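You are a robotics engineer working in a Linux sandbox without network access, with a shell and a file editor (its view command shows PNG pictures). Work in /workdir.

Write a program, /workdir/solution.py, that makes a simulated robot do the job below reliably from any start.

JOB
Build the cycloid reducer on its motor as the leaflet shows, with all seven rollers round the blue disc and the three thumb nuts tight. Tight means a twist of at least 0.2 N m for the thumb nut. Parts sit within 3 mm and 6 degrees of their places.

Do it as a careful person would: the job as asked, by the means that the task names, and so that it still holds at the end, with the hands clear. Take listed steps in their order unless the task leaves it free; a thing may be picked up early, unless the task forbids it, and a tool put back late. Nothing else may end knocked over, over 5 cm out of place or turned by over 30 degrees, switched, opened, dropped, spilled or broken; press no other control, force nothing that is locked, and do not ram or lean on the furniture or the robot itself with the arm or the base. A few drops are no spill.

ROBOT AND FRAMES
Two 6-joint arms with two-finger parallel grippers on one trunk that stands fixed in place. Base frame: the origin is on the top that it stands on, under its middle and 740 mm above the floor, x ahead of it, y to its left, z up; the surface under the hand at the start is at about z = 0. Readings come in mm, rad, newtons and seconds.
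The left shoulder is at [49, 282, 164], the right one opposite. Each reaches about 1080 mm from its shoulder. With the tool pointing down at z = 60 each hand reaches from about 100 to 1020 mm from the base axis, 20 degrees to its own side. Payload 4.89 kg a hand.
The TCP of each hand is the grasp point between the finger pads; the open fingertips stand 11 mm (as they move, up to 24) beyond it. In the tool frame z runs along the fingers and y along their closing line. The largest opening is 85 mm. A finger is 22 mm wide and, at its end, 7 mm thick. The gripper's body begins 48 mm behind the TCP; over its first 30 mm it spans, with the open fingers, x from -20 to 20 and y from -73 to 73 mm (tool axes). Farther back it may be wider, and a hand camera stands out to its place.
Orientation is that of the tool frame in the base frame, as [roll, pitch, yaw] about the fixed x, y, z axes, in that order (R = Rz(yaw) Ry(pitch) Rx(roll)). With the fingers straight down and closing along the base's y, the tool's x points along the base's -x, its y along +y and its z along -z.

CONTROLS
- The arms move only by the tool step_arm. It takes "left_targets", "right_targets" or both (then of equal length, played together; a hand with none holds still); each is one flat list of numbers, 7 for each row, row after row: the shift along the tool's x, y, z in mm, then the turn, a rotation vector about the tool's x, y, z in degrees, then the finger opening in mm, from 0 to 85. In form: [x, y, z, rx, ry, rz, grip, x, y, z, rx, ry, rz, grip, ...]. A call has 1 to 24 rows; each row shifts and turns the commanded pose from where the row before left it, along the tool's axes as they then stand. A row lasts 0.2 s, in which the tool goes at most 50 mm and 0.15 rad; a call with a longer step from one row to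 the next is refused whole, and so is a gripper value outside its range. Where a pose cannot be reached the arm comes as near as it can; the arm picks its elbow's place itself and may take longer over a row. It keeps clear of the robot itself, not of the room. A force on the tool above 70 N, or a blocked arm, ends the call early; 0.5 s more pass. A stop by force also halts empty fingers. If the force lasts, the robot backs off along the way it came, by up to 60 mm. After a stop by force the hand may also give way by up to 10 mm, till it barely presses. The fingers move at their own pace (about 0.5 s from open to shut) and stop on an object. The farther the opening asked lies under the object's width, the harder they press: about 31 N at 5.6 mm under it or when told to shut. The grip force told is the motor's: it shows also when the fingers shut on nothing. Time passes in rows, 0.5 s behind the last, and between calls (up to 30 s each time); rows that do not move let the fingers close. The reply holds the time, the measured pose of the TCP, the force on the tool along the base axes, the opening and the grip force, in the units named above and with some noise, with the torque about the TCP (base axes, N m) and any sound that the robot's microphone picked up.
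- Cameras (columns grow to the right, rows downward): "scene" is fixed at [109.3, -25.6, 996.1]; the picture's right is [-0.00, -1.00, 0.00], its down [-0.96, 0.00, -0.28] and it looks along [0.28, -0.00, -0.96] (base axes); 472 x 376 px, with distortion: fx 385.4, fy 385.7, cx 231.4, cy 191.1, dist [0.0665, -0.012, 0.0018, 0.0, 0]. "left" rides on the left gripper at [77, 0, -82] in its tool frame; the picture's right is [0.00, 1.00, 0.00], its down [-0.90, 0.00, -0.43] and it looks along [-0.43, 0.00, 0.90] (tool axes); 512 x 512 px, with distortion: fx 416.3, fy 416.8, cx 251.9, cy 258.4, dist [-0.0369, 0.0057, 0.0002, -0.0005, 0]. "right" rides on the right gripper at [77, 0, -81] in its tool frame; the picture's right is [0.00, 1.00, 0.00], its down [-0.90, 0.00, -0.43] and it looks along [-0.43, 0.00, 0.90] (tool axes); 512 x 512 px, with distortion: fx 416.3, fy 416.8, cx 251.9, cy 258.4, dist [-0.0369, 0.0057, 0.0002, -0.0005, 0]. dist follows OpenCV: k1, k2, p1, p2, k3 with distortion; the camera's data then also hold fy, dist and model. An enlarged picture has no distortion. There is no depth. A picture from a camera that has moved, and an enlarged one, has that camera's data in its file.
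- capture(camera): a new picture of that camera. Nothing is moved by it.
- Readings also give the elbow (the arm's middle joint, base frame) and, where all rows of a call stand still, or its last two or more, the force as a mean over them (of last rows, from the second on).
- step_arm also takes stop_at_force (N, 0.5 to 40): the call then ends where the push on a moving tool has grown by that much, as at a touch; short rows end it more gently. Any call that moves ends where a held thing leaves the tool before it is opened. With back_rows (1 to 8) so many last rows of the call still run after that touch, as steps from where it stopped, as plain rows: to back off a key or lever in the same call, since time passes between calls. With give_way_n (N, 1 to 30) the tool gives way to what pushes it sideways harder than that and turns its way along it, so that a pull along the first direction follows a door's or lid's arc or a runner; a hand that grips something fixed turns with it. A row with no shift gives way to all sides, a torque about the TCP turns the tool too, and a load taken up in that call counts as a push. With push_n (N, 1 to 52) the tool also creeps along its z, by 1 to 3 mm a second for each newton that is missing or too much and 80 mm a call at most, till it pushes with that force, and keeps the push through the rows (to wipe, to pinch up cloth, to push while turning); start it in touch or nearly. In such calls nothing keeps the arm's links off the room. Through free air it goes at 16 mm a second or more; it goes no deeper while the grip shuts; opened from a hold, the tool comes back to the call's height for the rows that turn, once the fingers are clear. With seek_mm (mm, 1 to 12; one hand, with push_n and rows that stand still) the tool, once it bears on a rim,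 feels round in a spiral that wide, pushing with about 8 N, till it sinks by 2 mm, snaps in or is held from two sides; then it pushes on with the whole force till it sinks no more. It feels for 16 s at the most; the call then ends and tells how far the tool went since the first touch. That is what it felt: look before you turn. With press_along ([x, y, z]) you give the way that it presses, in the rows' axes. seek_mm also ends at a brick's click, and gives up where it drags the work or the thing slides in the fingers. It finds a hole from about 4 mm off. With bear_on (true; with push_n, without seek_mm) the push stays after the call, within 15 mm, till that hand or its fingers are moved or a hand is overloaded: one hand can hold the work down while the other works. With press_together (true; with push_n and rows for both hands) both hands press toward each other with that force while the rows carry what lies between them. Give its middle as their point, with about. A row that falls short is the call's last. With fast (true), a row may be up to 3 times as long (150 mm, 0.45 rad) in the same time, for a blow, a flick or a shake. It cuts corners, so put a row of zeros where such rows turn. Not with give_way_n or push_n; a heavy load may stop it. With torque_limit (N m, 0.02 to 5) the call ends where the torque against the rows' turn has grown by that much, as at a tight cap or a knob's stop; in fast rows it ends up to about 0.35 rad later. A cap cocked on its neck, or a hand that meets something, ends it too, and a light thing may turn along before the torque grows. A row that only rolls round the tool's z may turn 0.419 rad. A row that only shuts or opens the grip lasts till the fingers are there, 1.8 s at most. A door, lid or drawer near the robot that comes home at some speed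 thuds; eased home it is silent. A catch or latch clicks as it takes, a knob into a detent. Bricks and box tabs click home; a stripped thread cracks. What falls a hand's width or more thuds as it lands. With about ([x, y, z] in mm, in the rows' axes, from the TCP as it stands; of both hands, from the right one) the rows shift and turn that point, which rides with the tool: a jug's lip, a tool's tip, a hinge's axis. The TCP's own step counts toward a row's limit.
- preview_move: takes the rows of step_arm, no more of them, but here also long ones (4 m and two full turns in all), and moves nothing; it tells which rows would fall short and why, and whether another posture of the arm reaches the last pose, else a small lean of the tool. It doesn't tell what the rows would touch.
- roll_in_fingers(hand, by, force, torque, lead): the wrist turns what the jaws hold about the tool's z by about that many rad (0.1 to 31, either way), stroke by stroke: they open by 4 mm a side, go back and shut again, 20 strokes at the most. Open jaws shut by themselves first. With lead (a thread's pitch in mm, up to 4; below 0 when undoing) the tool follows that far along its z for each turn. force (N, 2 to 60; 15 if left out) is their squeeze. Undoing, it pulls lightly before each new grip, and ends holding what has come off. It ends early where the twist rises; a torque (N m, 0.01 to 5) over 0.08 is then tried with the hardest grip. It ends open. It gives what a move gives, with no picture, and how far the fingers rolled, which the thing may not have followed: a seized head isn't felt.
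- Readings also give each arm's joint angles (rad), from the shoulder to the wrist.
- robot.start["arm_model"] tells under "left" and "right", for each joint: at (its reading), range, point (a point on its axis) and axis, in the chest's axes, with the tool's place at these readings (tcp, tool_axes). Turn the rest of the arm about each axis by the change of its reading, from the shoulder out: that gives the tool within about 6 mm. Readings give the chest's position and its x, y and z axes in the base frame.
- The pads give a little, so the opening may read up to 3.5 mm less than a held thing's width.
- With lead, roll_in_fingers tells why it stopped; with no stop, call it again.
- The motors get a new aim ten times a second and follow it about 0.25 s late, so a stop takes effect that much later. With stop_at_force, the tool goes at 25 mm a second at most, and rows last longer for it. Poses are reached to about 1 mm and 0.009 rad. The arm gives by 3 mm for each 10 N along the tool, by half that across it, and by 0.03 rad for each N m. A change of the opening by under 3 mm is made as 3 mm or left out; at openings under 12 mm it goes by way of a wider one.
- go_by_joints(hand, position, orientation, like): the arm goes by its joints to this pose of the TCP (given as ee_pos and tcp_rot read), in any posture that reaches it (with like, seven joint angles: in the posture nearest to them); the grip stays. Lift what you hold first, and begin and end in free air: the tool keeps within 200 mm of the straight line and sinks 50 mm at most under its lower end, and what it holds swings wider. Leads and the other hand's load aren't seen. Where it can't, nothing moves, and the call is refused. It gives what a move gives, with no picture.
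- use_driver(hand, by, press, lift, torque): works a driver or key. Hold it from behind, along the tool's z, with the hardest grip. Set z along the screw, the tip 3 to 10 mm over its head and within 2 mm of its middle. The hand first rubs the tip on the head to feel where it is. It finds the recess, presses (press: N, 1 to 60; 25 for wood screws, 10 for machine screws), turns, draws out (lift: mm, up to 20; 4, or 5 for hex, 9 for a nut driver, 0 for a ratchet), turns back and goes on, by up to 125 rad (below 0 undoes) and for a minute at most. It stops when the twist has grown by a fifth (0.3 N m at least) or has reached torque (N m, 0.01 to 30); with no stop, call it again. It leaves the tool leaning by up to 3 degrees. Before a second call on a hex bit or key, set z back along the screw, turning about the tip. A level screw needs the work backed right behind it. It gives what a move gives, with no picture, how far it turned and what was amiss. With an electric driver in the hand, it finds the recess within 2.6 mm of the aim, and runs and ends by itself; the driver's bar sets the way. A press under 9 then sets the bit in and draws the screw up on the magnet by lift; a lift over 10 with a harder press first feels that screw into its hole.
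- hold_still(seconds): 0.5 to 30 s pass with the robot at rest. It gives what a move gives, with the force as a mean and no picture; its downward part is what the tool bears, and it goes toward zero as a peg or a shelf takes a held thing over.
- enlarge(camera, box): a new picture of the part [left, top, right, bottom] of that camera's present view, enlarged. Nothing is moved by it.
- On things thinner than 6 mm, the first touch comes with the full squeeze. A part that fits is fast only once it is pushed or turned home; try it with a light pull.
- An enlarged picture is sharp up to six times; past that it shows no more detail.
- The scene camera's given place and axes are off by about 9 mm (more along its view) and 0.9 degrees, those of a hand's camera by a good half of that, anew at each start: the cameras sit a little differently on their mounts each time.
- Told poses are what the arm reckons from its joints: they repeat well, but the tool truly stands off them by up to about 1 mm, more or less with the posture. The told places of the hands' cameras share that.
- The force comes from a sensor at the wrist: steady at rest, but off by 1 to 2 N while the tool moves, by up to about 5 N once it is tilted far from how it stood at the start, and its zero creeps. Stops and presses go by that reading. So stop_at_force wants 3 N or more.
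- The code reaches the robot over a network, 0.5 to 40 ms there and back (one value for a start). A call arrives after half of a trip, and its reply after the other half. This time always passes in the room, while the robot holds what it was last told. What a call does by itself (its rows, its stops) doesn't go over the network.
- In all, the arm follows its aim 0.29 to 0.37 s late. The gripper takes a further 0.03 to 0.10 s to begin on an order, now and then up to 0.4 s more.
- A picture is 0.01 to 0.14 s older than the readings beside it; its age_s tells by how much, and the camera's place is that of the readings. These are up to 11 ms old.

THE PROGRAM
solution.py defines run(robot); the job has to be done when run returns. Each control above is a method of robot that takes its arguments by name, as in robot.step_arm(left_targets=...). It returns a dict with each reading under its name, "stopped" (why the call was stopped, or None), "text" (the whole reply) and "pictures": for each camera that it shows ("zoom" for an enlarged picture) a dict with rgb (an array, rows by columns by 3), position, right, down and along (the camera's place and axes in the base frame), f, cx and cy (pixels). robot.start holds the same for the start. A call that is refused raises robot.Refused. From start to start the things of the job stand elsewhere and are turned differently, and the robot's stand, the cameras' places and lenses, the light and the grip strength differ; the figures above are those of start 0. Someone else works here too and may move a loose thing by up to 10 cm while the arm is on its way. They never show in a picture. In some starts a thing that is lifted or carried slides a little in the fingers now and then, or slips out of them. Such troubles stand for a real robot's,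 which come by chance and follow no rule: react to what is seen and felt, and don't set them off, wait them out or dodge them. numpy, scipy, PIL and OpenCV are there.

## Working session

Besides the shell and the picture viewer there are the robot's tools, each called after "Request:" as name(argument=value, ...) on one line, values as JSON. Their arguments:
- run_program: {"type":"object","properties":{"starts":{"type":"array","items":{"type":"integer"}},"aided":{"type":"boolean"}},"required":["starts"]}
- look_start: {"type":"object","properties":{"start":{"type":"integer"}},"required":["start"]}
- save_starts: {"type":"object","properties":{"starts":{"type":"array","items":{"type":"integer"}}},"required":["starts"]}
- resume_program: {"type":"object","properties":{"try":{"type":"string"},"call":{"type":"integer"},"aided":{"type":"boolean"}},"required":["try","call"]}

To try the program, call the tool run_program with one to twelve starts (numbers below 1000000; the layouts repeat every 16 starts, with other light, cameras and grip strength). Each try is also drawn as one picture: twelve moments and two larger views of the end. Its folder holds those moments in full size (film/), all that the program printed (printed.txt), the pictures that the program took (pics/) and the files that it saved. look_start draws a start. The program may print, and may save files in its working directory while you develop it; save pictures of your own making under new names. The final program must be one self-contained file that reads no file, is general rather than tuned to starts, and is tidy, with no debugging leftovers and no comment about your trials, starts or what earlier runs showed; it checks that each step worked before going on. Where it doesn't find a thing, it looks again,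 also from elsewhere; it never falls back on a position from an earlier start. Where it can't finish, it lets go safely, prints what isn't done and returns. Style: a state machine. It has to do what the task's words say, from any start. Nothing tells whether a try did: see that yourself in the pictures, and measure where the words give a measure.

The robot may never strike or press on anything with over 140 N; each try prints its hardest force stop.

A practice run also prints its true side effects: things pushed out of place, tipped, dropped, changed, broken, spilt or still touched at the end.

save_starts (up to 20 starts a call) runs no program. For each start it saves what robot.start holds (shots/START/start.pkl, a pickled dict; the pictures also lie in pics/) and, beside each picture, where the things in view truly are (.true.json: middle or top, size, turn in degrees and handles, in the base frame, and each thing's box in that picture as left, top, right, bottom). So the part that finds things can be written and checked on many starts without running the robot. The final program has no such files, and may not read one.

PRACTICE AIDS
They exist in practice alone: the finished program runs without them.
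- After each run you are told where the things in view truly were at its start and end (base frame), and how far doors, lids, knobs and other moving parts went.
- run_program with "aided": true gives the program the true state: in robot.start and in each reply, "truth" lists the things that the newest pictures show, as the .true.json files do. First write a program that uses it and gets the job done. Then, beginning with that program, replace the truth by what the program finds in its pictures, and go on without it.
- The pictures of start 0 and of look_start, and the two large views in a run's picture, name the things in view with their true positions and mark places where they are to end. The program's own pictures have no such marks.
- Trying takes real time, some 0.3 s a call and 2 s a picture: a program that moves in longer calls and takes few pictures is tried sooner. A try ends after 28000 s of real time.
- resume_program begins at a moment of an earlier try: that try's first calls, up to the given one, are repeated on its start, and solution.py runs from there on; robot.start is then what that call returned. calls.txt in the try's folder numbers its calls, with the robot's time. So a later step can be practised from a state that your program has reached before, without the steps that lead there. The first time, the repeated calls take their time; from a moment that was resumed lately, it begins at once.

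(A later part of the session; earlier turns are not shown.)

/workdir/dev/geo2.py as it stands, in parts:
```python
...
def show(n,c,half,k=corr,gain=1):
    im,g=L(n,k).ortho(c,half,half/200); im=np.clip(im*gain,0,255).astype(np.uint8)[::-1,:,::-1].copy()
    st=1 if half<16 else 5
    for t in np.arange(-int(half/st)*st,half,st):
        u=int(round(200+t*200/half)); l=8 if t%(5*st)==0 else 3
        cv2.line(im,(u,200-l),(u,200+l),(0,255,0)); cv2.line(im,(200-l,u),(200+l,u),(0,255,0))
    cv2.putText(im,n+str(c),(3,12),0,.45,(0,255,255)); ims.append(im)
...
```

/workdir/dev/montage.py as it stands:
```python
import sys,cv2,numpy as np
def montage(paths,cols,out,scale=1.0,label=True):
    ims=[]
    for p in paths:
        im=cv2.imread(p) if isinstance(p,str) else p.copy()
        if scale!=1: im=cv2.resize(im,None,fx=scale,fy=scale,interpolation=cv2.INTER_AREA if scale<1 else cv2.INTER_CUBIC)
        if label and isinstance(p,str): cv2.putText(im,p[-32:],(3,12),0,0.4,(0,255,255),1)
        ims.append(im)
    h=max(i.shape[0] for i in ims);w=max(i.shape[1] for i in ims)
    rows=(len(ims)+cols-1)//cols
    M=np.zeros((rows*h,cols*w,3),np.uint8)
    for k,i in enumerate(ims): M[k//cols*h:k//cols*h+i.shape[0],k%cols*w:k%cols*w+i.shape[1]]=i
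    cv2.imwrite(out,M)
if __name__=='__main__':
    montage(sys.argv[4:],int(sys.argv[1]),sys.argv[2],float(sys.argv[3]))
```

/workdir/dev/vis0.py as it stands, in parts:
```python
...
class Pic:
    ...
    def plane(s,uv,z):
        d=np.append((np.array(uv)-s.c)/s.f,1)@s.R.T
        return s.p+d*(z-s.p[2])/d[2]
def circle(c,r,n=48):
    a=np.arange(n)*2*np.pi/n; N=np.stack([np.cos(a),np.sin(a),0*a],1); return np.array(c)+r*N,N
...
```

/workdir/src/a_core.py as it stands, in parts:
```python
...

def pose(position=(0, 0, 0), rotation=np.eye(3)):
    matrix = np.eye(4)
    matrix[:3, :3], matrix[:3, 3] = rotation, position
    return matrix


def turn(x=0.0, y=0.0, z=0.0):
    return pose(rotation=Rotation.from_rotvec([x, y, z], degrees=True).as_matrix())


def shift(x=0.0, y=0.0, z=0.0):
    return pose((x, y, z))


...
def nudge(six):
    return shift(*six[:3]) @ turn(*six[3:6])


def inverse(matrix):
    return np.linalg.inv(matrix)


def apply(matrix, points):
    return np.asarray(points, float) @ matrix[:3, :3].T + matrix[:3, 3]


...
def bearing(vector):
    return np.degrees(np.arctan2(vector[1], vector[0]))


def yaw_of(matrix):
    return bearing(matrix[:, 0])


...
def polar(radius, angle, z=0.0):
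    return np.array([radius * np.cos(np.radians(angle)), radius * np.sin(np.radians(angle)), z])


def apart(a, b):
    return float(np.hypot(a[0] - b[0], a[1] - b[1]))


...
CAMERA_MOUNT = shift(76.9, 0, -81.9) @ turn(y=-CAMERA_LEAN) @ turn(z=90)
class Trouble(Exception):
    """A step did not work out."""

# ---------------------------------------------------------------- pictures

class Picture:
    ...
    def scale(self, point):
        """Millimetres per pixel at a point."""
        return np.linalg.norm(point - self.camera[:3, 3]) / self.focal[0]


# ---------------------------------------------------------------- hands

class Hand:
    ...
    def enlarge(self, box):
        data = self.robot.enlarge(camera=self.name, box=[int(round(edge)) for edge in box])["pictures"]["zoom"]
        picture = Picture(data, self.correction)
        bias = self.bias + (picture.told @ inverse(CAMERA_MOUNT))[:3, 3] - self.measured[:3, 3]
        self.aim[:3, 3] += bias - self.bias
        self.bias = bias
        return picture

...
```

View /workdir/dev/m1.png

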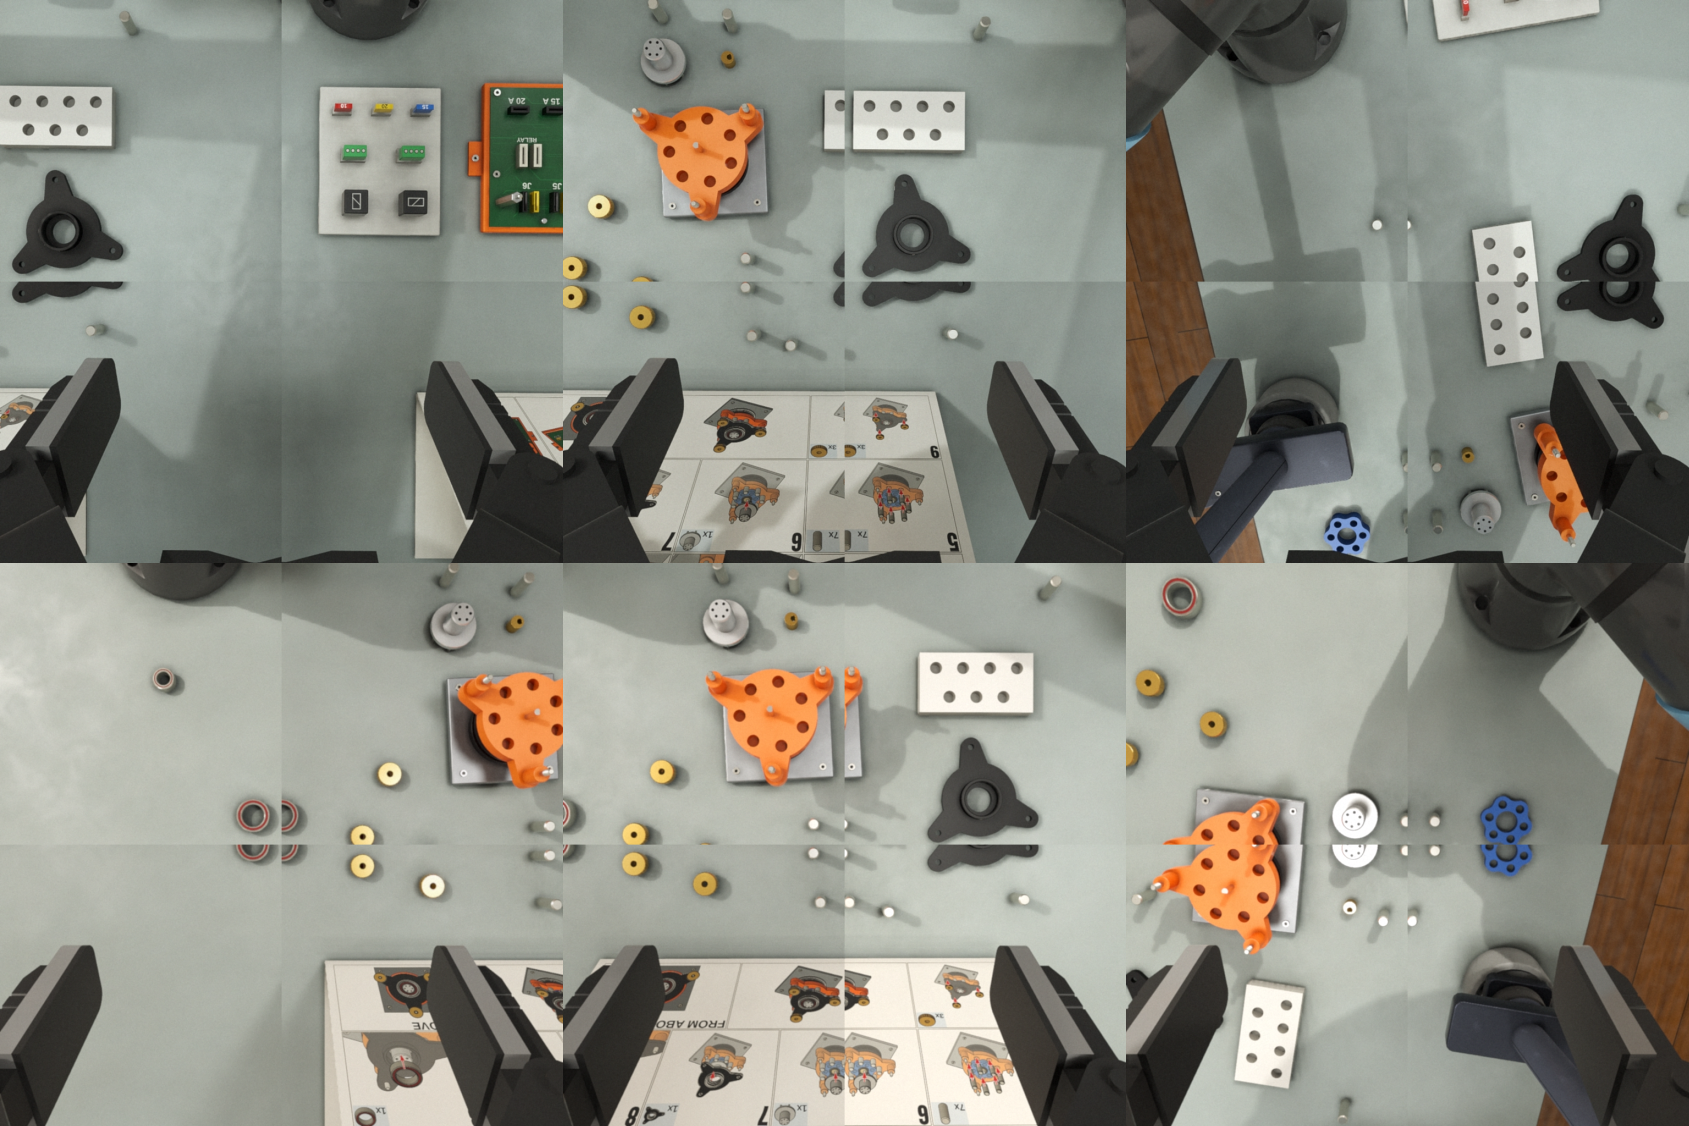

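```bash
cd /workdir && python3 - <<'EOF'
s=open('src/a_core.py').read()
i=s.index('# ---------------------------------------------------------------- pictures')
j=s.index('# ---------------------------------------------------------------- hands')
open('src/a_pose.py','w').write(s[:i].rstrip()+'\n')
open('src/d_hand.py','w').write('\n\n'+s[j:])
import os; os.rename('src/a_core.py','dev/a_core_old.py')
EOF
cat > src/b_shapes.py <<'EOF'


# ---------------------------------------------------------------- the parts, each in a frame at the middle of its foot

def ring(radius, z, centre=(0, 0, 0), arc=(0, 360), count=None):
    """Points with tangents on a level circle."""
    count = count or int(np.clip(radius * (arc[1] - arc[0]) / 90, 8, 48))
    angles = arc[0] + (arc[1] - arc[0]) * (np.arange(count) + 0.5) / count
    return np.array([[*(polar(radius, angle, z) + centre), *polar(1, angle + 90)] for angle in angles])


def line(start, end, count):
    start, way = np.array(start, float), np.subtract(end, start)
    return np.array([[*(start + way * (k + 0.5) / count), *way / np.linalg.norm(way)] for k in range(count)])


def moved(matrix, edges):
    return np.hstack([apply(matrix, edges[:, :3]), edges[:, 3:] @ matrix[:3, :3].T])


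def around(count, first, *edges):
    return np.vstack([moved(turn(z=first + 360 * k / count), np.vstack(edges)) for k in range(count)])


class Shape:
    """The edges by which a thing is known.

    circles: on its top and round its axis, alike at any yaw; marks: the other edges, which repeat
    with the period; feet: lower edges, seen from outside only; barrel: radius and heights of its side.
    """

    def __init__(self, level, circles=(), marks=(), period=None, feet=(), barrel=None):
        self.level, self.period, self.barrel = level, period, barrel
        self.circles, self.marks, self.feet = (np.vstack([np.zeros((0, 6)), *edges])
                                               for edges in (circles, marks, feet))

    def edges(self, place, picture):
        """Those that the picture should show of the thing at that place."""
        eye = apply(inverse(place), picture.camera[:3, 3])
        outward = np.cross(self.feet[:, 3:], (0, 0, 1))
        sight = eye - self.feet[:, :3]
        facing = (outward * sight).sum(1) > 0.1 * np.linalg.norm(sight, axis=1)
        edges = [self.feet[facing]]
        if eye[2] > self.level:
            edges += [self.circles, self.marks]
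        if self.barrel and np.hypot(*eye[:2]) > 0.25 * np.linalg.norm(eye):
            radius, low, high = self.barrel
            for sign in (1, -1):
                angle = bearing(eye) + sign * np.degrees(np.arccos(min(1, radius / np.hypot(*eye[:2]))))
                edges.append(line(polar(radius, angle, low), polar(radius, angle, high), int((high - low) / 2)))
        edges = np.vstack(edges)
        return edges[picture.shows(apply(place, edges[:, :3]))]


PLATE, ECCENTRIC, ROLLER_CIRCLE, POST_CIRCLE, POST_TOP, STUD_TOP = 58.0, 2.5, 33.0, 60.0, 78.0, 92.5

HOUSING = Shape(PLATE, [ring(45, PLATE)], [around(7, 0, ring(6.17, PLATE, (ROLLER_CIRCLE, 0, 0), count=20))], 360 / 7)
CAM = Shape(12, [ring(7.2, 12, count=32)],
            [ring(3.3, 12, (-ECCENTRIC, 0, 0), (-130, 130), 20), line((-4.8, 2, 12), (-4.8, -2, 12), 8)], 360,
            feet=[ring(7.25, 0.2, count=24)])
CAM_BEARING = Shape(12, [ring(radius, 12, count=32) for radius in (8.15, 8.9, 10.15, 11.2)])
DISC = Shape(10, [ring(12.23, 10, count=32)],
             [around(6, 30, ring(4.8, 10, (20, 0, 0), count=14))], 60)
ROLLER = Shape(30, [ring(5.05, 30, count=40)], barrel=(6, 1, 29))
FLANGE = Shape(40, [ring(10.96, 40, count=40)],
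               [around(6, 0, ring(1.55, 40, (7.5, 0, 0), count=10))], 60)
COVER = Shape(6, [ring(42.5, 6)],
              [around(3, 90, ring(12, 6, (POST_CIRCLE, 0, 0), (-75, 75), 10), ring(3.4, 6, (POST_CIRCLE, 0, 0), count=10),
                      line((42, 15.6, 6), (60, 11.8, 6), 8), line((42, -15.6, 6), (60, -11.8, 6), 8))], 120)
OUTPUT_BEARING = Shape(12, [ring(radius, 12, count=32) for radius in (13.15, 13.9, 16.6, 17.65)])
NUT = Shape(14, [ring(12.3, 14, count=40), ring(3.75, 14, count=24)])
HOLDER = Shape(14, marks=[around(2, 0, line((-63, 33, 14), (63, 33, 14), 24), line((63, -33, 14), (63, 33, 14), 14))],
               period=180)
EOF
cat > src/c_vision.py <<'EOF'


# ---------------------------------------------------------------- pictures

class Picture:
    """An enlarged picture of a hand's camera that knows where it was taken from."""

    def __init__(self, data, hand):
        self.rgb, self.hand, self.opening = data["rgb"].astype(np.float32), hand, hand.width
        u, _, vt = np.linalg.svd(np.column_stack([data["right"], data["down"], data["along"]]))
        self.told = pose(data["position"], u @ vt)
        self.tool = self.told @ inverse(CAMERA_MOUNT)
        self.focal, self.middle = data["f"], np.array([data["cx"], data["cy"]])
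        self.size = np.array(self.rgb.shape[1::-1])

    @property
    def camera(self):
        return self.told @ self.hand.correction

    def project(self, points):
        camera = self.camera
        local = (np.asarray(points, float) - camera[:3, 3]) @ camera[:3, :3]
        return local[..., :2] / np.maximum(local[..., 2:], 1.0) * self.focal + self.middle

    def shows(self, points):
        """Which of the points lie in the picture and not behind a finger."""
        pixels = self.project(points)
        eye, local = (apply(inverse(self.tool), p) for p in (self.camera[:3, 3], points))
        ray = local - eye
        enters, leaves = ((eye[0] - x) / np.maximum(-ray[..., 0], 1e-3) for x in (13, -13))
        last = np.minimum(np.minimum(leaves, 1), (fingertip(self.opening) + 2 - eye[2]) / np.maximum(ray[..., 2], 1e-3))
        hidden = (last >= enters) & (np.abs(eye[1] + last * ray[..., 1]) > self.opening / 2 - 0.5)
        return ((pixels >= 3) & (pixels <= self.size - 4)).all(-1) & ~hidden

    def onto(self, plane, points):
        """Where the rays through the points meet the xy plane of that frame, in that frame."""
        eye, local = (apply(inverse(plane), p) for p in (self.camera[:3, 3], points))
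        return eye[:2] + (local[..., :2] - eye[:2]) * eye[2] / (eye[2] - local[..., 2:])

    def sample(self, pixels):
        pixels = pixels.astype(np.float32)
        return cv2.remap(self.rgb, pixels[..., 0], pixels[..., 1], cv2.INTER_CUBIC, borderMode=cv2.BORDER_REPLICATE)

    def colour(self, points):
        """The typical colour at the points."""
        return np.median(self.sample(self.project(points)[None])[0], axis=0)

    def scale(self, point):
        """Millimetres per pixel at a point."""
        return apply(inverse(self.camera), point)[2] / self.focal

    def flat(self, plane, half, step):
        """A square of the plane as from straight above, and its points."""
        steps = np.arange(-half, half + 1) * step
        points = apply(plane, np.stack([*np.meshgrid(steps, steps), np.zeros((len(steps),) * 2)], -1))
        return self.sample(self.project(points)), points


# ---------------------------------------------------------------- finding shapes

CHANNELS = np.array([[0.33, 0.33, 0.33], [1.0, -1.0, 0.0], [0.0, -1.0, 1.0]], np.float32)


def grain(image):
    """The direction of the edges at each pixel as a doubled angle, weak where there is none."""
    smooth = cv2.GaussianBlur(np.log(np.maximum(image, 0) + 12) @ CHANNELS.T, (0, 0), 0.8)
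    gx, gy = (cv2.Sobel(smooth, cv2.CV_32F, dx, 1 - dx, scale=1 / 8) for dx in (1, 0))
    xx, yy, xy = (gx * gx).sum(-1), (gy * gy).sum(-1), (gx * gy).sum(-1)
    return np.stack([yy - xx, -2 * xy], -1) / (xx + yy + 0.015 ** 2)[..., None]


class Search:
    """Slides a shape's edges over the plane of its top, up to a radius from a guess."""

    def __init__(self, picture, shape, guess, radius):
        self.picture, self.plane = picture, guess @ shift(z=shape.level)
        extent = np.abs(np.vstack([shape.circles, shape.marks])[:, :2]).max() * 1.2 + 3
        self.step = max(picture.scale(self.plane[:3, 3]), extent / 90, 0.25)
        self.half, self.spare = int(extent / self.step) + 1, int(radius / self.step) + 1
        image, points = picture.flat(self.plane, self.half + self.spare, self.step)
        self.field = grain(image) * picture.shows(points)[..., None].astype(np.float32)

    def scores(self, edges):
        start, end = (self.picture.onto(self.plane, edges[:, :3] + 0.1 * k * edges[:, 3:]) for k in (0, 1))
        doubled = 2 * np.arctan2(*(end - start).T[::-1])
        cells = np.rint(start / self.step).astype(int) + self.half
        inside = ((cells >= 0) & (cells <= 2 * self.half)).all(1)
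        stencil = np.zeros((2 * self.half + 1, 2 * self.half + 1, 2), np.float32)
        np.add.at(stencil, tuple(cells[inside].T[::-1]), np.stack([np.cos(doubled), np.sin(doubled)], 1)[inside])
        return cv2.matchTemplate(self.field, stencil, cv2.TM_CCORR) / max(inside.sum(), 20)

    def peaks(self, place, edges, least):
        """The places, shifted from the given one, where its edges match best, with their scores."""
        scores = self.scores(moved(place, edges))
        tops = np.argwhere((scores >= least) & (scores == cv2.dilate(scores, np.ones((7, 7)))))
        return [(scores[row, column],
                 shift(*self.plane[:3, :2] @ (np.array([column, row]) - self.spare) * self.step) @ place)
                for row, column in sorted(tops, key=lambda top: -scores[tuple(top)])]


class Trace:
    """The edges that a picture shows next to those of a shape at a given place."""

    def __init__(self, picture, shape, place, reach):
        self.picture, edges = picture, shape.edges(place, picture)
        self.points, self.scale = edges[:, :3], picture.scale(apply(place, (0, 0, shape.level)))
        self.noise = max(0.06, 0.4 * self.scale)
        if len(edges) < 12:
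            raise Trouble("the thing is out of sight")
        pixels, ahead = (picture.project(apply(place, self.points + 0.1 * k * edges[:, 3:])) for k in (0, 1))
        along = (ahead - pixels) / np.linalg.norm(ahead - pixels, axis=1, keepdims=True)
        self.across = along[:, ::-1] * (1, -1)
        span = max(reach / self.scale, 1.5)
        steps = np.arange(-int(2 * span) - 6, int(2 * span) + 7) / 2
        strip = pixels[:, None] + steps[:, None] * self.across[:, None]
        profile = np.mean([picture.sample(strip + k * along[:, None]) for k in (-2, -1, 0, 1, 2)], axis=0)
        slope = ndimage.gaussian_filter1d(profile @ CHANNELS.T, 2.0, axis=1, order=1)
        slope = np.linalg.norm(slope, axis=2) / (profile.mean((1, 2))[:, None] + 12)
        crest = np.zeros_like(slope)
        crest[:, 1:-1] = slope[:, 1:-1] * (slope[:, 1:-1] >= np.maximum(slope[:, :-2], slope[:, 2:]))
        best = np.clip(np.argmax(np.sqrt(crest) * np.maximum(1 - (steps / (1.3 * span)) ** 2, 0), 1), 1, len(steps) - 2)
        before, top, after = (slope[np.arange(len(best)), best + k] for k in (-1, 0, 1))
        offset = steps[best] + np.clip(0.25 * (before - after) / (before - 2 * top + after - 1e-9), -0.5, 0.5)
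        self.found = pixels + offset[:, None] * self.across
        self.weight = top ** 2 / (top ** 2 + 0.006 ** 2)

    def misfit(self, place):
        """How far the shape's edges lie from the found ones, in units of their noise."""
        gaps = ((self.picture.project(apply(place, self.points)) - self.found) * self.across).sum(1)
        return gaps * self.scale / self.noise

    def support(self, place):
        return float(np.mean(self.weight * (np.abs(self.misfit(place)) < 2.5)))


def settle(misfit, weight, spread, start, slack=1.0):
    """Robust least squares for numbers that are expected to lie within the spread of zero."""
    values, spread = np.array(start, float), np.array(spread, float)
    for _ in range(4):
        gaps = misfit(values)
        slopes = np.stack([(misfit(values + 1e-3 * unit) - gaps) / 1e-3 for unit in np.eye(len(values))], 1)
        trust = 0.25 * weight / (1 + (gaps / slack) ** 2)
        normal = slopes.T @ (trust[:, None] * slopes) + np.diag(spread ** -2)
        values -= np.linalg.solve(normal, slopes.T @ (trust * gaps) + values / spread ** 2)
    return values


def fit(pictures, shape, guess, spread, reaches=(1.0, 0.5, 0.3)):
    """Refines a guess; gives the place and the share of the shape's edges that the pictures bear out."""
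    top, values = guess @ shift(z=shape.level), np.zeros(6)

    def place(six):
        return top @ nudge(six) @ shift(z=-shape.level)

    for reach in reaches:
        traces = [Trace(picture, shape, place(values), reach) for picture in pictures]
        values = settle(lambda six: np.concatenate([trace.misfit(place(six)) for trace in traces]),
                        np.concatenate([trace.weight for trace in traces]), spread, values, 1 + 3 * reach)
    return place(values), float(np.mean([trace.support(place(values)) for trace in traces]))


STANDING = (5, 5, 0.01, 0.01, 0.01, 10)


def locate(picture, shape, guesses, radius, spread=STANDING):
    """The best fit of a shape within the radius of any of the guesses, and its support."""
    search = Search(picture, shape, guesses[0], radius)
    matches = [match for guess in guesses
               for match in search.peaks(guess, shape.edges(guess, picture), 0.15)[:2]]
    best = guesses[0], 0.0
    for _, place in sorted(matches, key=lambda match: -match[0])[:3]:
        try:
            best = max(best, fit([picture], shape, place, spread), key=lambda result: result[1])
        except Trouble:
            continue
    return best


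def all_yaws(shape, place):
    """The place at every yaw that needs a try of its own."""
    if not shape.period:
        return [place]
    count = int(shape.period * np.hypot(*shape.marks[:, :2].T).max() / 55) + 1
    return [place @ turn(z=shape.period * k / count) for k in range(count)]


def sightings(picture, shape, middle, radius):
    """The places within the radius where the circles of a standing shape may show."""
    guess = shift(middle[0], middle[1], 0)
    return Search(picture, shape, guess, radius).peaks(guess, shape.circles, 0.3)
EOF
cat >> src/a_pose.py <<'EOF'


def fingertip(opening):
    """How far the fingertips stand beyond the TCP."""
    return np.sqrt(57.15 ** 2 - (opening / 2 - 6.2) ** 2) - 33.1
EOF
cat > dev/off.py <<'EOF'
import sys,pickle,glob,json,time
sys.path.insert(0,'/workdir/dev')
from montage import montage
for f in sorted(glob.glob('/workdir/src/*.py')): exec(compile(open(f).read(),f,'exec'))
np.set_printoptions(precision=2,suppress=True,linewidth=170)
class FakeHand:
    def __init__(s,name='',width=85,corr=None): s.name=name; s.width=width; s.correction=np.eye(4) if corr is None else corr
def survey(S):
    V,T=pickle.load(open(glob.glob('/workdir/runs/00[789]_start%d/survey.pkl'%S)[0],'rb'))
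    H={n:FakeHand(n) for n in('left','right')}
    return [Picture(d,H[n]) for n,d in V],json.load(open('/workdir/dev/layouts.json'))[str(S)],H
def draw(pic,items,crop=None,zoom=1,gain=1):
    im=cv2.resize(np.clip(pic.rgb*gain,0,255).astype(np.uint8)[...,::-1].copy(),None,fx=zoom,fy=zoom,interpolation=cv2.INTER_CUBIC)
    for shape,place in items:
        for u in pic.project(apply(place,shape.edges(place,pic)[:,:3])):
            cv2.circle(im,tuple(np.round(((u+.5)*zoom-.5)*8).astype(int)),8,(0,255,0),-1,cv2.LINE_AA,3)
    return im
EOF
cat > dev/t.py <<'EOF'
exec(open('dev/off.py').read())
corr=nudge([0.5,-1.64,-5.3,-0.06,0.15,-0.13])
ims=[]
for n,sh,c in (('cam',CAM,(92,-222)),('cbear',CAM_BEARING,(555,-180)),('disc',DISC,(403,-321)),('obear',OUTPUT_BEARING,(297,-319)),('nut',NUT,(351,-188)),('flange',FLANGE,(116,-118)),('hous',HOUSING,(302,-84)),('cover',COVER,(407,250)),('roller',ROLLER,(143,79))):
  for v in ('top','obl'):
    p=Picture(pickle.load(open('runs/004_start0/%s_%s.pkl'%(n,v),'rb')),FakeHand('',85,corr if n not in('cover','roller') else None))
    if n in('nut','roller'):
        e=p.camera; q=e[:3,3]+e[:3,:3]@np.array([*((p.size/2-p.middle)/p.focal),1])*1; d=q-e[:3,3]; c=(e[:3,3]+d*(sh.level/2-e[2,3])/d[2])[:2]
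    t=time.time()
    pl,s=locate(p,sh,all_yaws(sh,shift(*c,0)),12,(5,5,3,3,3,10))
    pl2,s2=locate(p,sh,all_yaws(sh,shift(*c,0)),12)
    print(n,v,pl[:3,3],pl[:2,2]*57.3,round(yaw_of(pl),1),round(s,2),'|',pl2[:3,3],round(yaw_of(pl2),1),round(s2,2),round(time.time()-t,2))
    ims.append(draw(p,[(sh,pl)]))
montage(ims,6,'dev/m1.png',0.55)
EOF
python3 dev/t.py
```

```text
cam top [  92.81 -222.97    0.14] [0.87 0.19] -166.7 1.0 | [  92.99 -222.94    0.  ] -166.6 1.0 0.25
cam obl [  92.74 -223.14    1.69] [ 0.46 -0.15] -167.0 0.97 | [  92.1 -222.9    0. ] -167.0 0.99 0.24
cbear top [ 555.03 -179.86   -0.13] [ 0.34 -0.29] 0.0 0.88 | [ 555.1  -179.92   -0.  ] 2.0 0.88 0.05
cbear obl [ 555.02 -180.23    0.02] [0.07 0.02] 0.0 0.79 | [ 555.06 -180.22   -0.  ] -0.3 0.79 0.04
disc top [ 404.09 -321.24   -0.08] [ 0.01 -0.01] 45.1 1.0 | [ 404.09 -321.24   -0.  ] 45.1 1.0 0.26
disc obl [ 403.86 -321.43   -0.35] [ 0.1  -0.12] 45.1 1.0 | [ 403.52 -321.45   -0.  ] 45.1 1.0 0.27
obear top [ 297.09 -319.42    0.01] [ 0.5  -0.76] 0.0 0.96 | [ 297.18 -319.56    0.  ] -4.1 0.94 0.07
obear obl [ 296.97 -319.17    0.1 ] [ 0.25 -0.09] 0.0 0.85 | [ 297.08 -319.19   -0.  ] 2.2 0.85 0.09
nut top [ 351.14 -188.86    0.46] [-0.09 -0.04] 0.0 0.99 | [ 351.12 -188.87    0.  ] -1.5 0.99 0.06
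nut obl [ 350.49 -188.98    0.25] [ 0.15 -0.07] -0.0 0.9 | [ 350.85 -189.      0.  ] -1.1 0.9 0.06
flange top [ 116.52 -118.89    0.02] [ 0.07 -0.11] 54.3 1.0 | [ 116.57 -118.96    0.  ] 54.3 1.0 0.14
flange obl [ 116.55 -118.5     0.18] [0.03 0.07] -5.7 0.98 | [ 116.1  -118.28    0.  ] 54.2 0.97 0.14
hous top [302.16 -83.52  -0.18] [ 0.1  -0.06] 9.2 0.91 | [302.26 -83.57  -0.  ] 9.2 0.91 0.31
hous obl [302.5  -84.06  -0.48] [ 0.07 -0.03] 9.2 0.91 | [302.18 -84.07  -0.  ] 9.2 0.91 0.31
cover top [405.77 250.05   0.62] [-1.68 -0.74] 91.8 0.59 | [405.7  250.02   0.  ] 91.8 0.59 0.92
cover obl [403.67 249.35   2.02] [0.12 0.11] 92.0 0.7 | [406.31 249.09   0.  ] 92.1 0.5 0.93
roller top [261.65 291.48   0.1 ] [-0. -0.] -0.0 1.0 | [261.65 291.48   0.  ] 0.0 1.0 0.04
roller obl [258.21 291.16   1.15] [3.23 0.15] 3.4 0.77 | [260.6  291.22  -0.  ] -3.1 0.66 0.04
```

View /workdir/dev/m1.png

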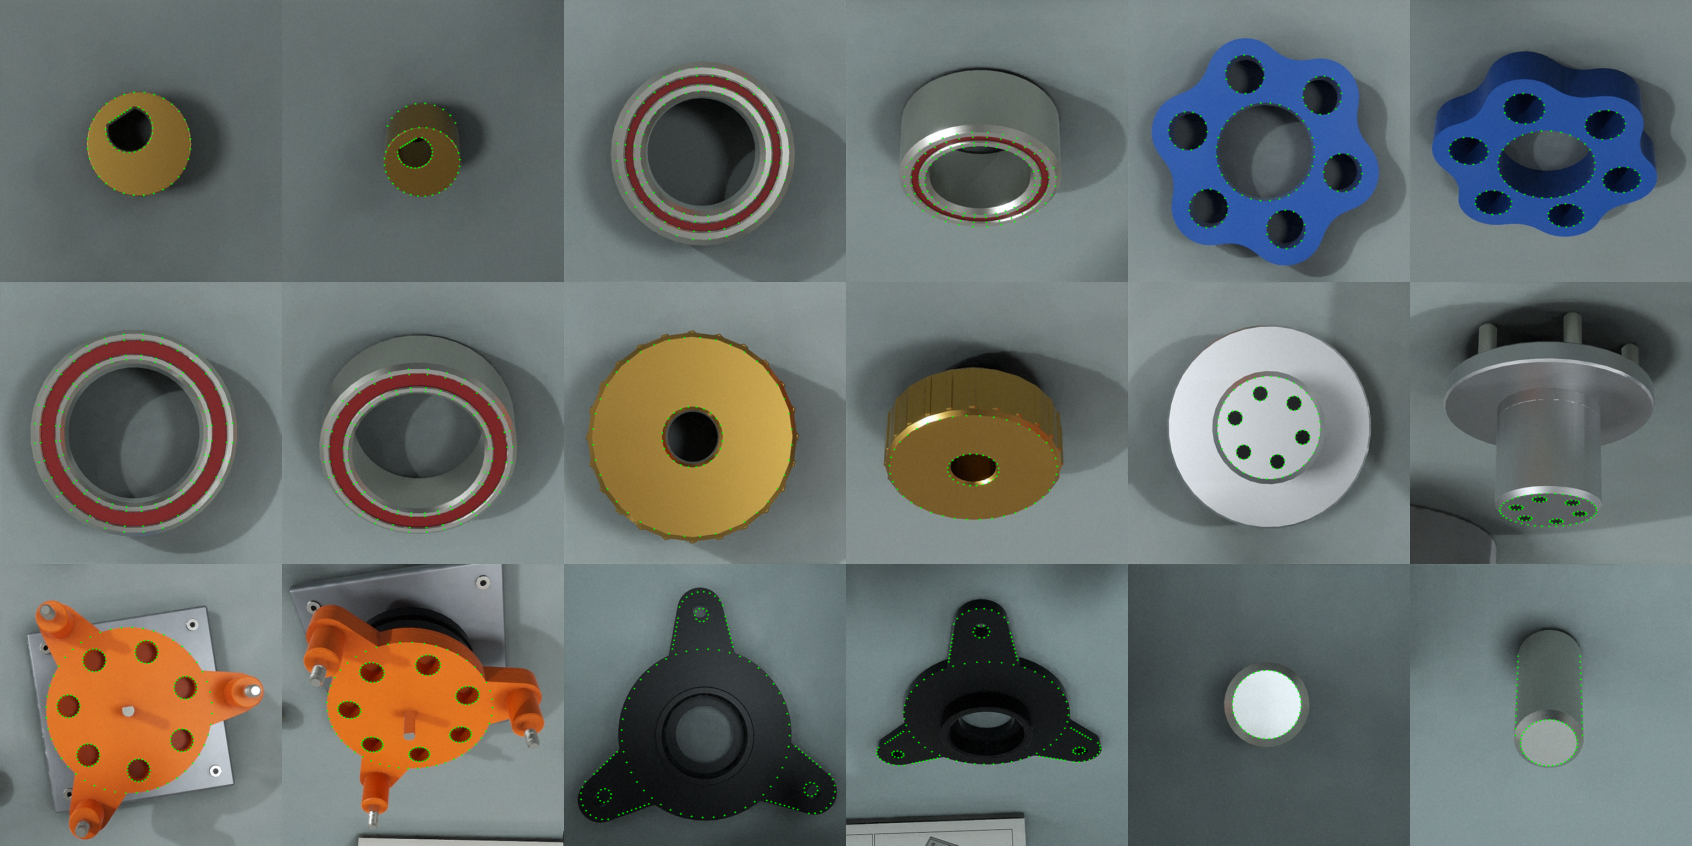

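```bash
cd /workdir && cat > dev/t.py <<'EOF'
exec(open('dev/off.py').read())
cv2.setNumThreads(1)
K={'reducer housing':HOUSING,'eccentric cam':CAM,'cam bearing':CAM_BEARING,'lobed disc':DISC,'steel roller':ROLLER,'output flange':FLANGE,'reducer cover':COVER,'output bearing':OUTPUT_BEARING,'thumb nut':NUT}
SW={'reducer housing':(20,58),'eccentric cam':(6.5,12),'cam bearing':(9.5,12),'lobed disc':(13.7,10),'steel roller':(3,30),'output flange':(4,40),'reducer cover':(33,6),'output bearing':(15.2,12),'thumb nut':(8,14)}
out=[]
for S in range(int(sys.argv[1]),16,2):
    P,T,H=survey(S); t=time.time()
    for k,p in enumerate(P):
        e=p.camera; d=e[:3,:3]@np.array([*((p.size/2-p.middle)/p.focal),1]); c=e[:3,3]-d*e[2,3]/d[2]
        for n,sh in K.items():
            for sc,pl in sightings(p,sh,c,230)[:12]:
                tr=[o for o in T if o['name']==n and apart(o['centre'],pl[:3,3])<(25 if n in('reducer housing','reducer cover') else 11)]
                col=p.colour(apply(pl,ring(*SW[n],count=24)[:,:3]))
                out.append(dict(S=S,k=k,n=n,sc=sc,pl=pl,true=bool(tr),col=col))
    print(S,time.time()-t,len(out),flush=True)
pickle.dump(out,open('dev/cand%s.pkl'%sys.argv[1],'wb'))
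EOF
python3 dev/t.py 0 & python3 dev/t.py 1; wait
cat > dev/t2.py <<'EOF'
exec(open('dev/off.py').read())
C=pickle.load(open('dev/cand0.pkl','rb'))+pickle.load(open('dev/cand1.pkl','rb'))
for n in sorted({c['n'] for c in C}):
    t=[c for c in C if c['n']==n and c['true']]; f=[c for c in C if c['n']==n and not c['true']]
    ch=np.array([[(c['col'][0]-c['col'][1])/c['col'].sum(),(c['col'][2]-c['col'][1])/c['col'].sum(),c['col'].mean()] for c in t if c['sc']>.45])
    print(n,len(t),np.percentile([c['sc'] for c in t],[5,25,50,75,95]),len(f),np.percentile([c['sc'] for c in f],[50,90,99,100]))
    print('    ',*np.percentile(ch,[2,15,50,85,98],axis=0).T)
EOF
python3 dev/t2.py
```

```text
1 42.41193652153015 1911
0 42.63937830924988 2023
2 41.5385057926178 4018
3 42.22965049743652 3828
4 38.360188245773315 5912
5 38.62698554992676 5802
6 40.60195302963257 7842
7 40.95122194290161 7723
8 40.33598208427429 9845
9 41.672730684280396 9720
10 40.240243911743164 11802
11 39.31338930130005 11640
12 41.06369423866272 13753
13 40.3388569355011 13642
14 39.28540635108948 15786
15 39.34244632720947 15629
cam bearing 49 [0.66 0.87 0.91 0.93 0.95] 3533 [0.45 0.6  0.8  0.96]
     [0.   0.03 0.09 0.19 0.25] [-0.06 -0.04 -0.02 -0.    0.  ] [ 48.06  56.51  83.22 120.52 160.27]
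eccentric cam 76 [0.47 0.82 0.96 0.97 0.98] 4218 [0.6  0.99 0.99 0.99]
     [-0.01  0.    0.07  0.1   0.12] [-0.18 -0.18 -0.15 -0.07 -0.02] [ 69.21  88.07 116.19 196.97 235.45]
lobed disc 73 [0.37 0.68 0.98 0.98 0.99] 4096 [0.5  0.79 0.98 0.99]
     [-0.15 -0.13 -0.12 -0.11 -0.08] [0.15 0.2  0.23 0.26 0.27] [ 72.6   82.17 102.08 116.31 133.48]
output bearing 79 [0.4  0.51 0.84 0.98 0.99] 3044 [0.38 0.65 0.84 0.98]
     [0.   0.05 0.31 0.37 0.42] [-0.04 -0.03 -0.02 -0.    0.01] [ 39.68  61.05  75.44 107.81 159.13]
output flange 105 [0.38 0.47 0.59 0.92 0.97] 4121 [0.49 0.78 0.97 0.99]
     [-0.02 -0.01  0.    0.01  0.02] [-0.02 -0.02 -0.    0.01  0.01] [112.33 154.6  193.92 235.76 254.9 ]
reducer cover 96 [0.32 0.36 0.41 0.47 0.63] 2645 [0.34 0.41 0.47 0.54]
     [-0.03 -0.01  0.    0.01  0.03] [-0.02 -0.02 -0.01  0.01  0.02] [23.04 28.14 36.31 49.58 65.99]
reducer housing 244 [0.31 0.33 0.36 0.44 0.68] 1173 [0.33 0.38 0.43 0.49]
     [0.11 0.2  0.26 0.33 0.35] [-0.21 -0.2  -0.18 -0.15 -0.14] [ 95.26 108.85 124.46 157.13 186.87]
steel roller 391 [0.5  0.75 0.91 0.96 0.98] 3954 [0.66 0.94 0.99 0.99]
     [-0.02 -0.01  0.    0.01  0.04] [-0.04 -0.03 -0.01 -0.    0.  ] [ 73.98 120.97 173.19 242.16 254.95]
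thumb nut 295 [0.36 0.44 0.5  0.97 0.98] 3223 [0.44 0.61 0.93 0.99]
     [0.   0.05 0.09 0.12 0.15] [-0.22 -0.21 -0.18 -0.11 -0.03] [ 56.15  72.89 114.57 176.49 231.79]
```

```bash
cd /workdir && python3 - <<'EOF'
s=open('src/c_vision.py').read()
i=s.index('    def flat(self'); j=s.index('# ---------------------------------------------------------------- finding shapes')
s=s[:i]+'''    def flat(self, plane, half, step):
        """A square of the plane as from straight above, and which of its pixels are seen."""
        def points(pixels):
            return apply(plane, np.concatenate([(pixels - half) * step, 0 * pixels[..., :1]], -1))

        size, corners = (2 * half + 1,) * 2, half + 10.0 * np.array([(-1, -1), (1, -1), (1, 1), (-1, 1)])
        mapping = cv2.getPerspectiveTransform(self.project(points(corners)).astype(np.float32),
                                              corners.astype(np.float32))
        steps = np.linspace(0, 2 * half, min(half, 120))
        seen = self.shows(points(np.stack(np.meshgrid(steps, steps), -1))).astype(np.float32)
        return (cv2.warpPerspective(self.rgb, mapping, size, borderMode=cv2.BORDER_REPLICATE),
                cv2.resize(seen, size))

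    def aimed_at(self, z):
        """The point at that height in the middle of the picture."""
        ray = self.camera[:3, :3] @ [*(self.size / 2 - self.middle) / self.focal, 1]
        return self.camera[:3, 3] + ray * (z - self.camera[2, 3]) / ray[2]


'''+s[j:]
i=s.index('class Search:'); j=s.index('class Trace:')
s=s[:i]+'''class Search:
    """Slides edges over the middle of a plane in a picture."""

    def __init__(self, picture, plane, radius, step):
        self.picture, self.plane, self.step = picture, plane, step
        self.half = int(radius / step) + 1
        image, seen = picture.flat(plane, self.half, step)
        self.field = grain(image) * seen[..., None]

    def matches(self, place, edges, least):
        """The best places, with their scores, for edges that are moved along the plane from the given place."""
        edges = moved(place, edges)
        start, end = (self.picture.onto(self.plane, edges[:, :3] + 0.1 * k * edges[:, 3:]) for k in (0, 1))
        doubled = 2 * np.arctan2(*(end - start).T[::-1])
        cells = np.rint(start / self.step).astype(int)
        corner = cells.min(0)
        stencil = np.zeros((*(cells.max(0) - corner + 1)[::-1], 2), np.float32)
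        if max(stencil.shape) > 2 * self.half:
            return []
        np.add.at(stencil, tuple((cells - corner).T[::-1]), np.stack([np.cos(doubled), np.sin(doubled)], 1))
        scores = cv2.matchTemplate(self.field, stencil, cv2.TM_CCORR) / max(len(edges), 20)
        tops = np.argwhere((scores >= least) & (scores == cv2.dilate(scores, np.ones((7, 7)))))
        eye, middle = (apply(inverse(self.plane), p) for p in (self.picture.camera[:3, 3], edges[:, :3].mean(0)))
        axes = self.plane[:3, :2] * self.step * (1 - middle[2] / eye[2])
        return [(scores[tuple(top)], shift(*axes @ (top[::-1] - corner - self.half)) @ place)
                for top in sorted(tops, key=lambda top: -scores[tuple(top)])[:40]]


'''+s[j:]
i=s.index('def locate('); j=s.index('def all_yaws')
s=s[:i]+'''def locate(picture, shape, guesses, radius, spread=STANDING):
    """The best fit of a shape within about the radius of any of the guesses, and its support."""
    plane = guesses[0] @ shift(z=shape.level)
    step = max(picture.scale(plane[:3, 3]), shape.extent / 90, 0.25)
    search = Search(picture, plane, shape.extent + radius + 3, step)
    matches = []
    for guess in guesses:
        edges = shape.edges(guess, picture)
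        if len(edges) >= 12:
            matches += [(score, place) for score, place in search.matches(guess, edges, 0.15)
                        if np.linalg.norm((place - guess)[:3, 3]) < radius][:2]
    best = guesses[0], 0.0
    for _, place in sorted(matches, key=lambda match: -match[0])[:3]:
        try:
            best = max(best, fit([picture], shape, place, spread), key=lambda result: result[1])
        except Trouble:
            continue
    return best


'''+s[j:]
i=s.index('def sightings(')
s=s[:i].rstrip()+'\n'
open('src/c_vision.py','w').write(s)
s=open('src/b_shapes.py').read()
s=s.replace('''                                               for edges in (circles, marks, feet))
''','''                                               for edges in (circles, marks, feet))
        self.extent = np.hypot(*np.vstack([self.circles, self.marks])[:, :2].T).max()
''')
s=s.replace("[ring(45, PLATE)], [around(7, 0, ring(6.17, PLATE, (ROLLER_CIRCLE, 0, 0), count=20))], 360 / 7)","marks=[around(7, 0, ring(6.17, PLATE, (ROLLER_CIRCLE, 0, 0), count=20))], period=360 / 7)")
open('src/b_shapes.py','w').write(s)
s=open('src/d_hand.py').read()
s=s.replace("picture = Picture(data, self.correction)","picture = Picture(data, self)").replace("(picture.told @ inverse(CAMERA_MOUNT))[:3, 3]","picture.tool[:3, 3]")
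open('src/d_hand.py','w').write(s)
EOF
cat > dev/t.py <<'EOF'
exec(open('dev/off.py').read())
cv2.setNumThreads(1)
def hue(c): return np.array([c[0]-c[1],c[2]-c[1]])/(c.sum()+1)
def find_housing(pictures):
    best=(None,0)
    for p in pictures:
        rgb=p.rgb; tot=rgb.sum(2)+1
        m=((rgb[...,0]-rgb[...,1])/tot>0.08)&((rgb[...,2]-rgb[...,1])/tot<-0.1)
        m=ndimage.binary_fill_holes(m)
        d=ndimage.distance_transform_edt(m); v,u=np.unravel_index(d.argmax(),d.shape)
        ray=p.camera[:3,:3]@[*((u,v)-p.middle)/p.focal,1]; c=p.camera[:3,3]+ray*(PLATE-p.camera[2,3])/ray[2]
        if d.max()*p.scale(c)<28: continue
        pl,s=locate(p,HOUSING,all_yaws(HOUSING,shift(c[0],c[1],0)),20,(5,5,5,.5,.5,5))
        print('    ',c,pl[:3,3],round(yaw_of(pl),1),round(s,2))
for S in range(0,16,3):
    P,T,H=survey(S); t=time.time(); print(S,T[0]['centre'],T[0]['yaw']%(360/7))
    find_housing(P); print(time.time()-t)
EOF
python3 dev/t.py
```

```text
0 [301.0, -78.0, 46.0] 9.0
     [296.87 -85.72  58.  ] [298.  -83.6   9.5] 9.4 1.0
     [-100.8   134.97   58.  ] [-91.99 136.98   1.7 ] 24.0 0.5
     [309.79 -99.3   58.  ] [304.89 -84.18  -5.84] 9.0 1.0
     [304.48 -84.55  58.  ] [302.96 -85.32  -5.68] 9.0 1.0
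     [308.22 -96.57  58.  ] [303.57 -82.36  -4.88] 8.9 1.0
     [ -93.59 -204.72   58.  ] [ -85.45 -202.31   -0.73] 25.9 0.45
     [301.06 -86.97  58.  ] [304.17 -82.14  -5.6 ] 9.0 1.0
     [-130.56 -115.7    58.  ] [-136.   -127.24    1.79] 49.4 0.56
1.6340720653533936
3 [289.0, -3.0, 46.0] 2.857142857142861
     [290.83   0.33  58.  ] [289.41  -0.43  -5.41] 3.3 1.0
     [-90.59 249.56  58.  ] [-88.09 252.99   1.72] 21.8 0.48
     [-130.78  111.67   58.  ] [-131.91  108.53   -0.97] 30.7 0.51
     [285.76 -21.81  58.  ] [284.6   -4.94  -4.75] 2.8 1.0
     [285.9   -5.51  58.  ] [284.8   -4.91  -4.17] 3.0 1.0
     [-133.42 -174.41   58.  ] [-119.08 -173.42    2.77] 16.4 0.41
     [-142.59 -149.68   58.  ] [-134.96 -151.71   -2.67] 16.2 0.33
1.4685988426208496
6 [381.0, -35.0, 46.0] 12.142857142857139
     [387.88 -21.16  58.  ] [391.54 -29.75  -8.18] 12.4 1.0
     [383.08 -25.55  58.  ] [391.5  -29.97  -8.87] 12.4 1.0
     [-125.31  180.79   58.  ] [-122.9   182.87    1.61] 21.7 0.43
     [-141.96  122.28   58.  ] [-142.68  132.24    3.77] 29.6 0.49
     [390.82 -29.76  58.  ] [390.82 -29.76   0.  ] 0.0 0.0
     [375.75 -45.89  58.  ] [382.21 -31.38  -3.78] 12.8 1.0
     [377.37 -20.94  58.  ] [382.19 -31.63  -4.21] 12.8 1.0
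     [-127.8 -196.6   58. ] [-125.15 -190.06   -1.09] 28.8 0.41
     [388.16 -36.48  58.  ] [385.57 -35.77  -2.69] 12.9 1.0
     [-142.38 -146.26   58.  ] [-145.61 -145.89    0.48] 26.1 0.43
1.7077040672302246
9 [281.0, -47.0, 46.0] 15.857142857142861
     [276.69 -50.51  58.  ] [276.94 -50.66   0.39] 16.4 1.0
     [-120.56  164.98   58.  ] [-126.09  163.98    2.21] 26.3 0.44
     [276.63 -60.17  58.  ] [277.05 -41.62   0.63] 15.7 1.0
     [277.53 -41.68  58.  ] [276.34 -42.24  -1.62] 15.9 1.0
     [279.47 -50.18  58.  ] [276.46 -42.37  -1.33] 15.9 1.0
     [-135.54 -178.73   58.  ] [-136.42 -169.33    0.73] 24.7 0.42
     [263.53 -57.34  58.  ] [269.04 -45.55  -2.88] 15.9 1.0
     [-161.    -90.81   58.  ] [-161.    -90.81    0.  ] 0.0 0.0
1.3930094242095947
12 [352.0, -40.0, 46.0] 26.714285714285722
     [349.06 -32.26  58.  ] [348.61 -32.81  -0.9 ] 26.9 1.0
     [-88.18 203.16  58.  ] [-91.98 197.59  -2.69] 36.8 0.54
     [-148.92   94.24   58.  ] [-133.03   96.      1.86] 8.1 0.56
     [392.12 -24.16  58.  ] [392.12 -24.16   0.  ] 0.0 0.0
     [352.4  -14.66  58.  ] [348.8  -22.15 -15.18] 27.0 1.0
     [ -98.04 -204.61   58.  ] [ -96.71 -218.42   -3.5 ] 11.7 0.33
     [329.09 -48.26  58.  ] [339.98 -37.91 -18.9 ] 27.1 1.0
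     [-145.6 -146.7   58. ] [-155.65 -136.07    1.56] 25.5 0.49
1.2725255489349365
15 [312.0, -68.0, 46.0] 9.857142857142861
     [310.74 -65.4   58.  ] [309.58 -67.3   -4.1 ] 10.0 1.0
     [-157.73   66.35   58.  ] [-157.73   66.35    0.  ] 0.0 0.0
     [297.79 -60.3   58.  ] [306.21 -66.44   6.55] 10.2 1.0
     [303.7  -68.55  58.  ] [305.94 -67.93   9.09] 9.8 1.0
     [-108.37 -202.56   58.  ] [-109.94 -212.27    5.28] 21.9 0.32
     [308.32 -68.21  58.  ] [306.82 -69.64  10.99] 9.9 1.0
     [-142.9  -136.19   58.  ] [-153.52 -138.18   -0.67] 12.4 0.44
1.2039375305175781
```

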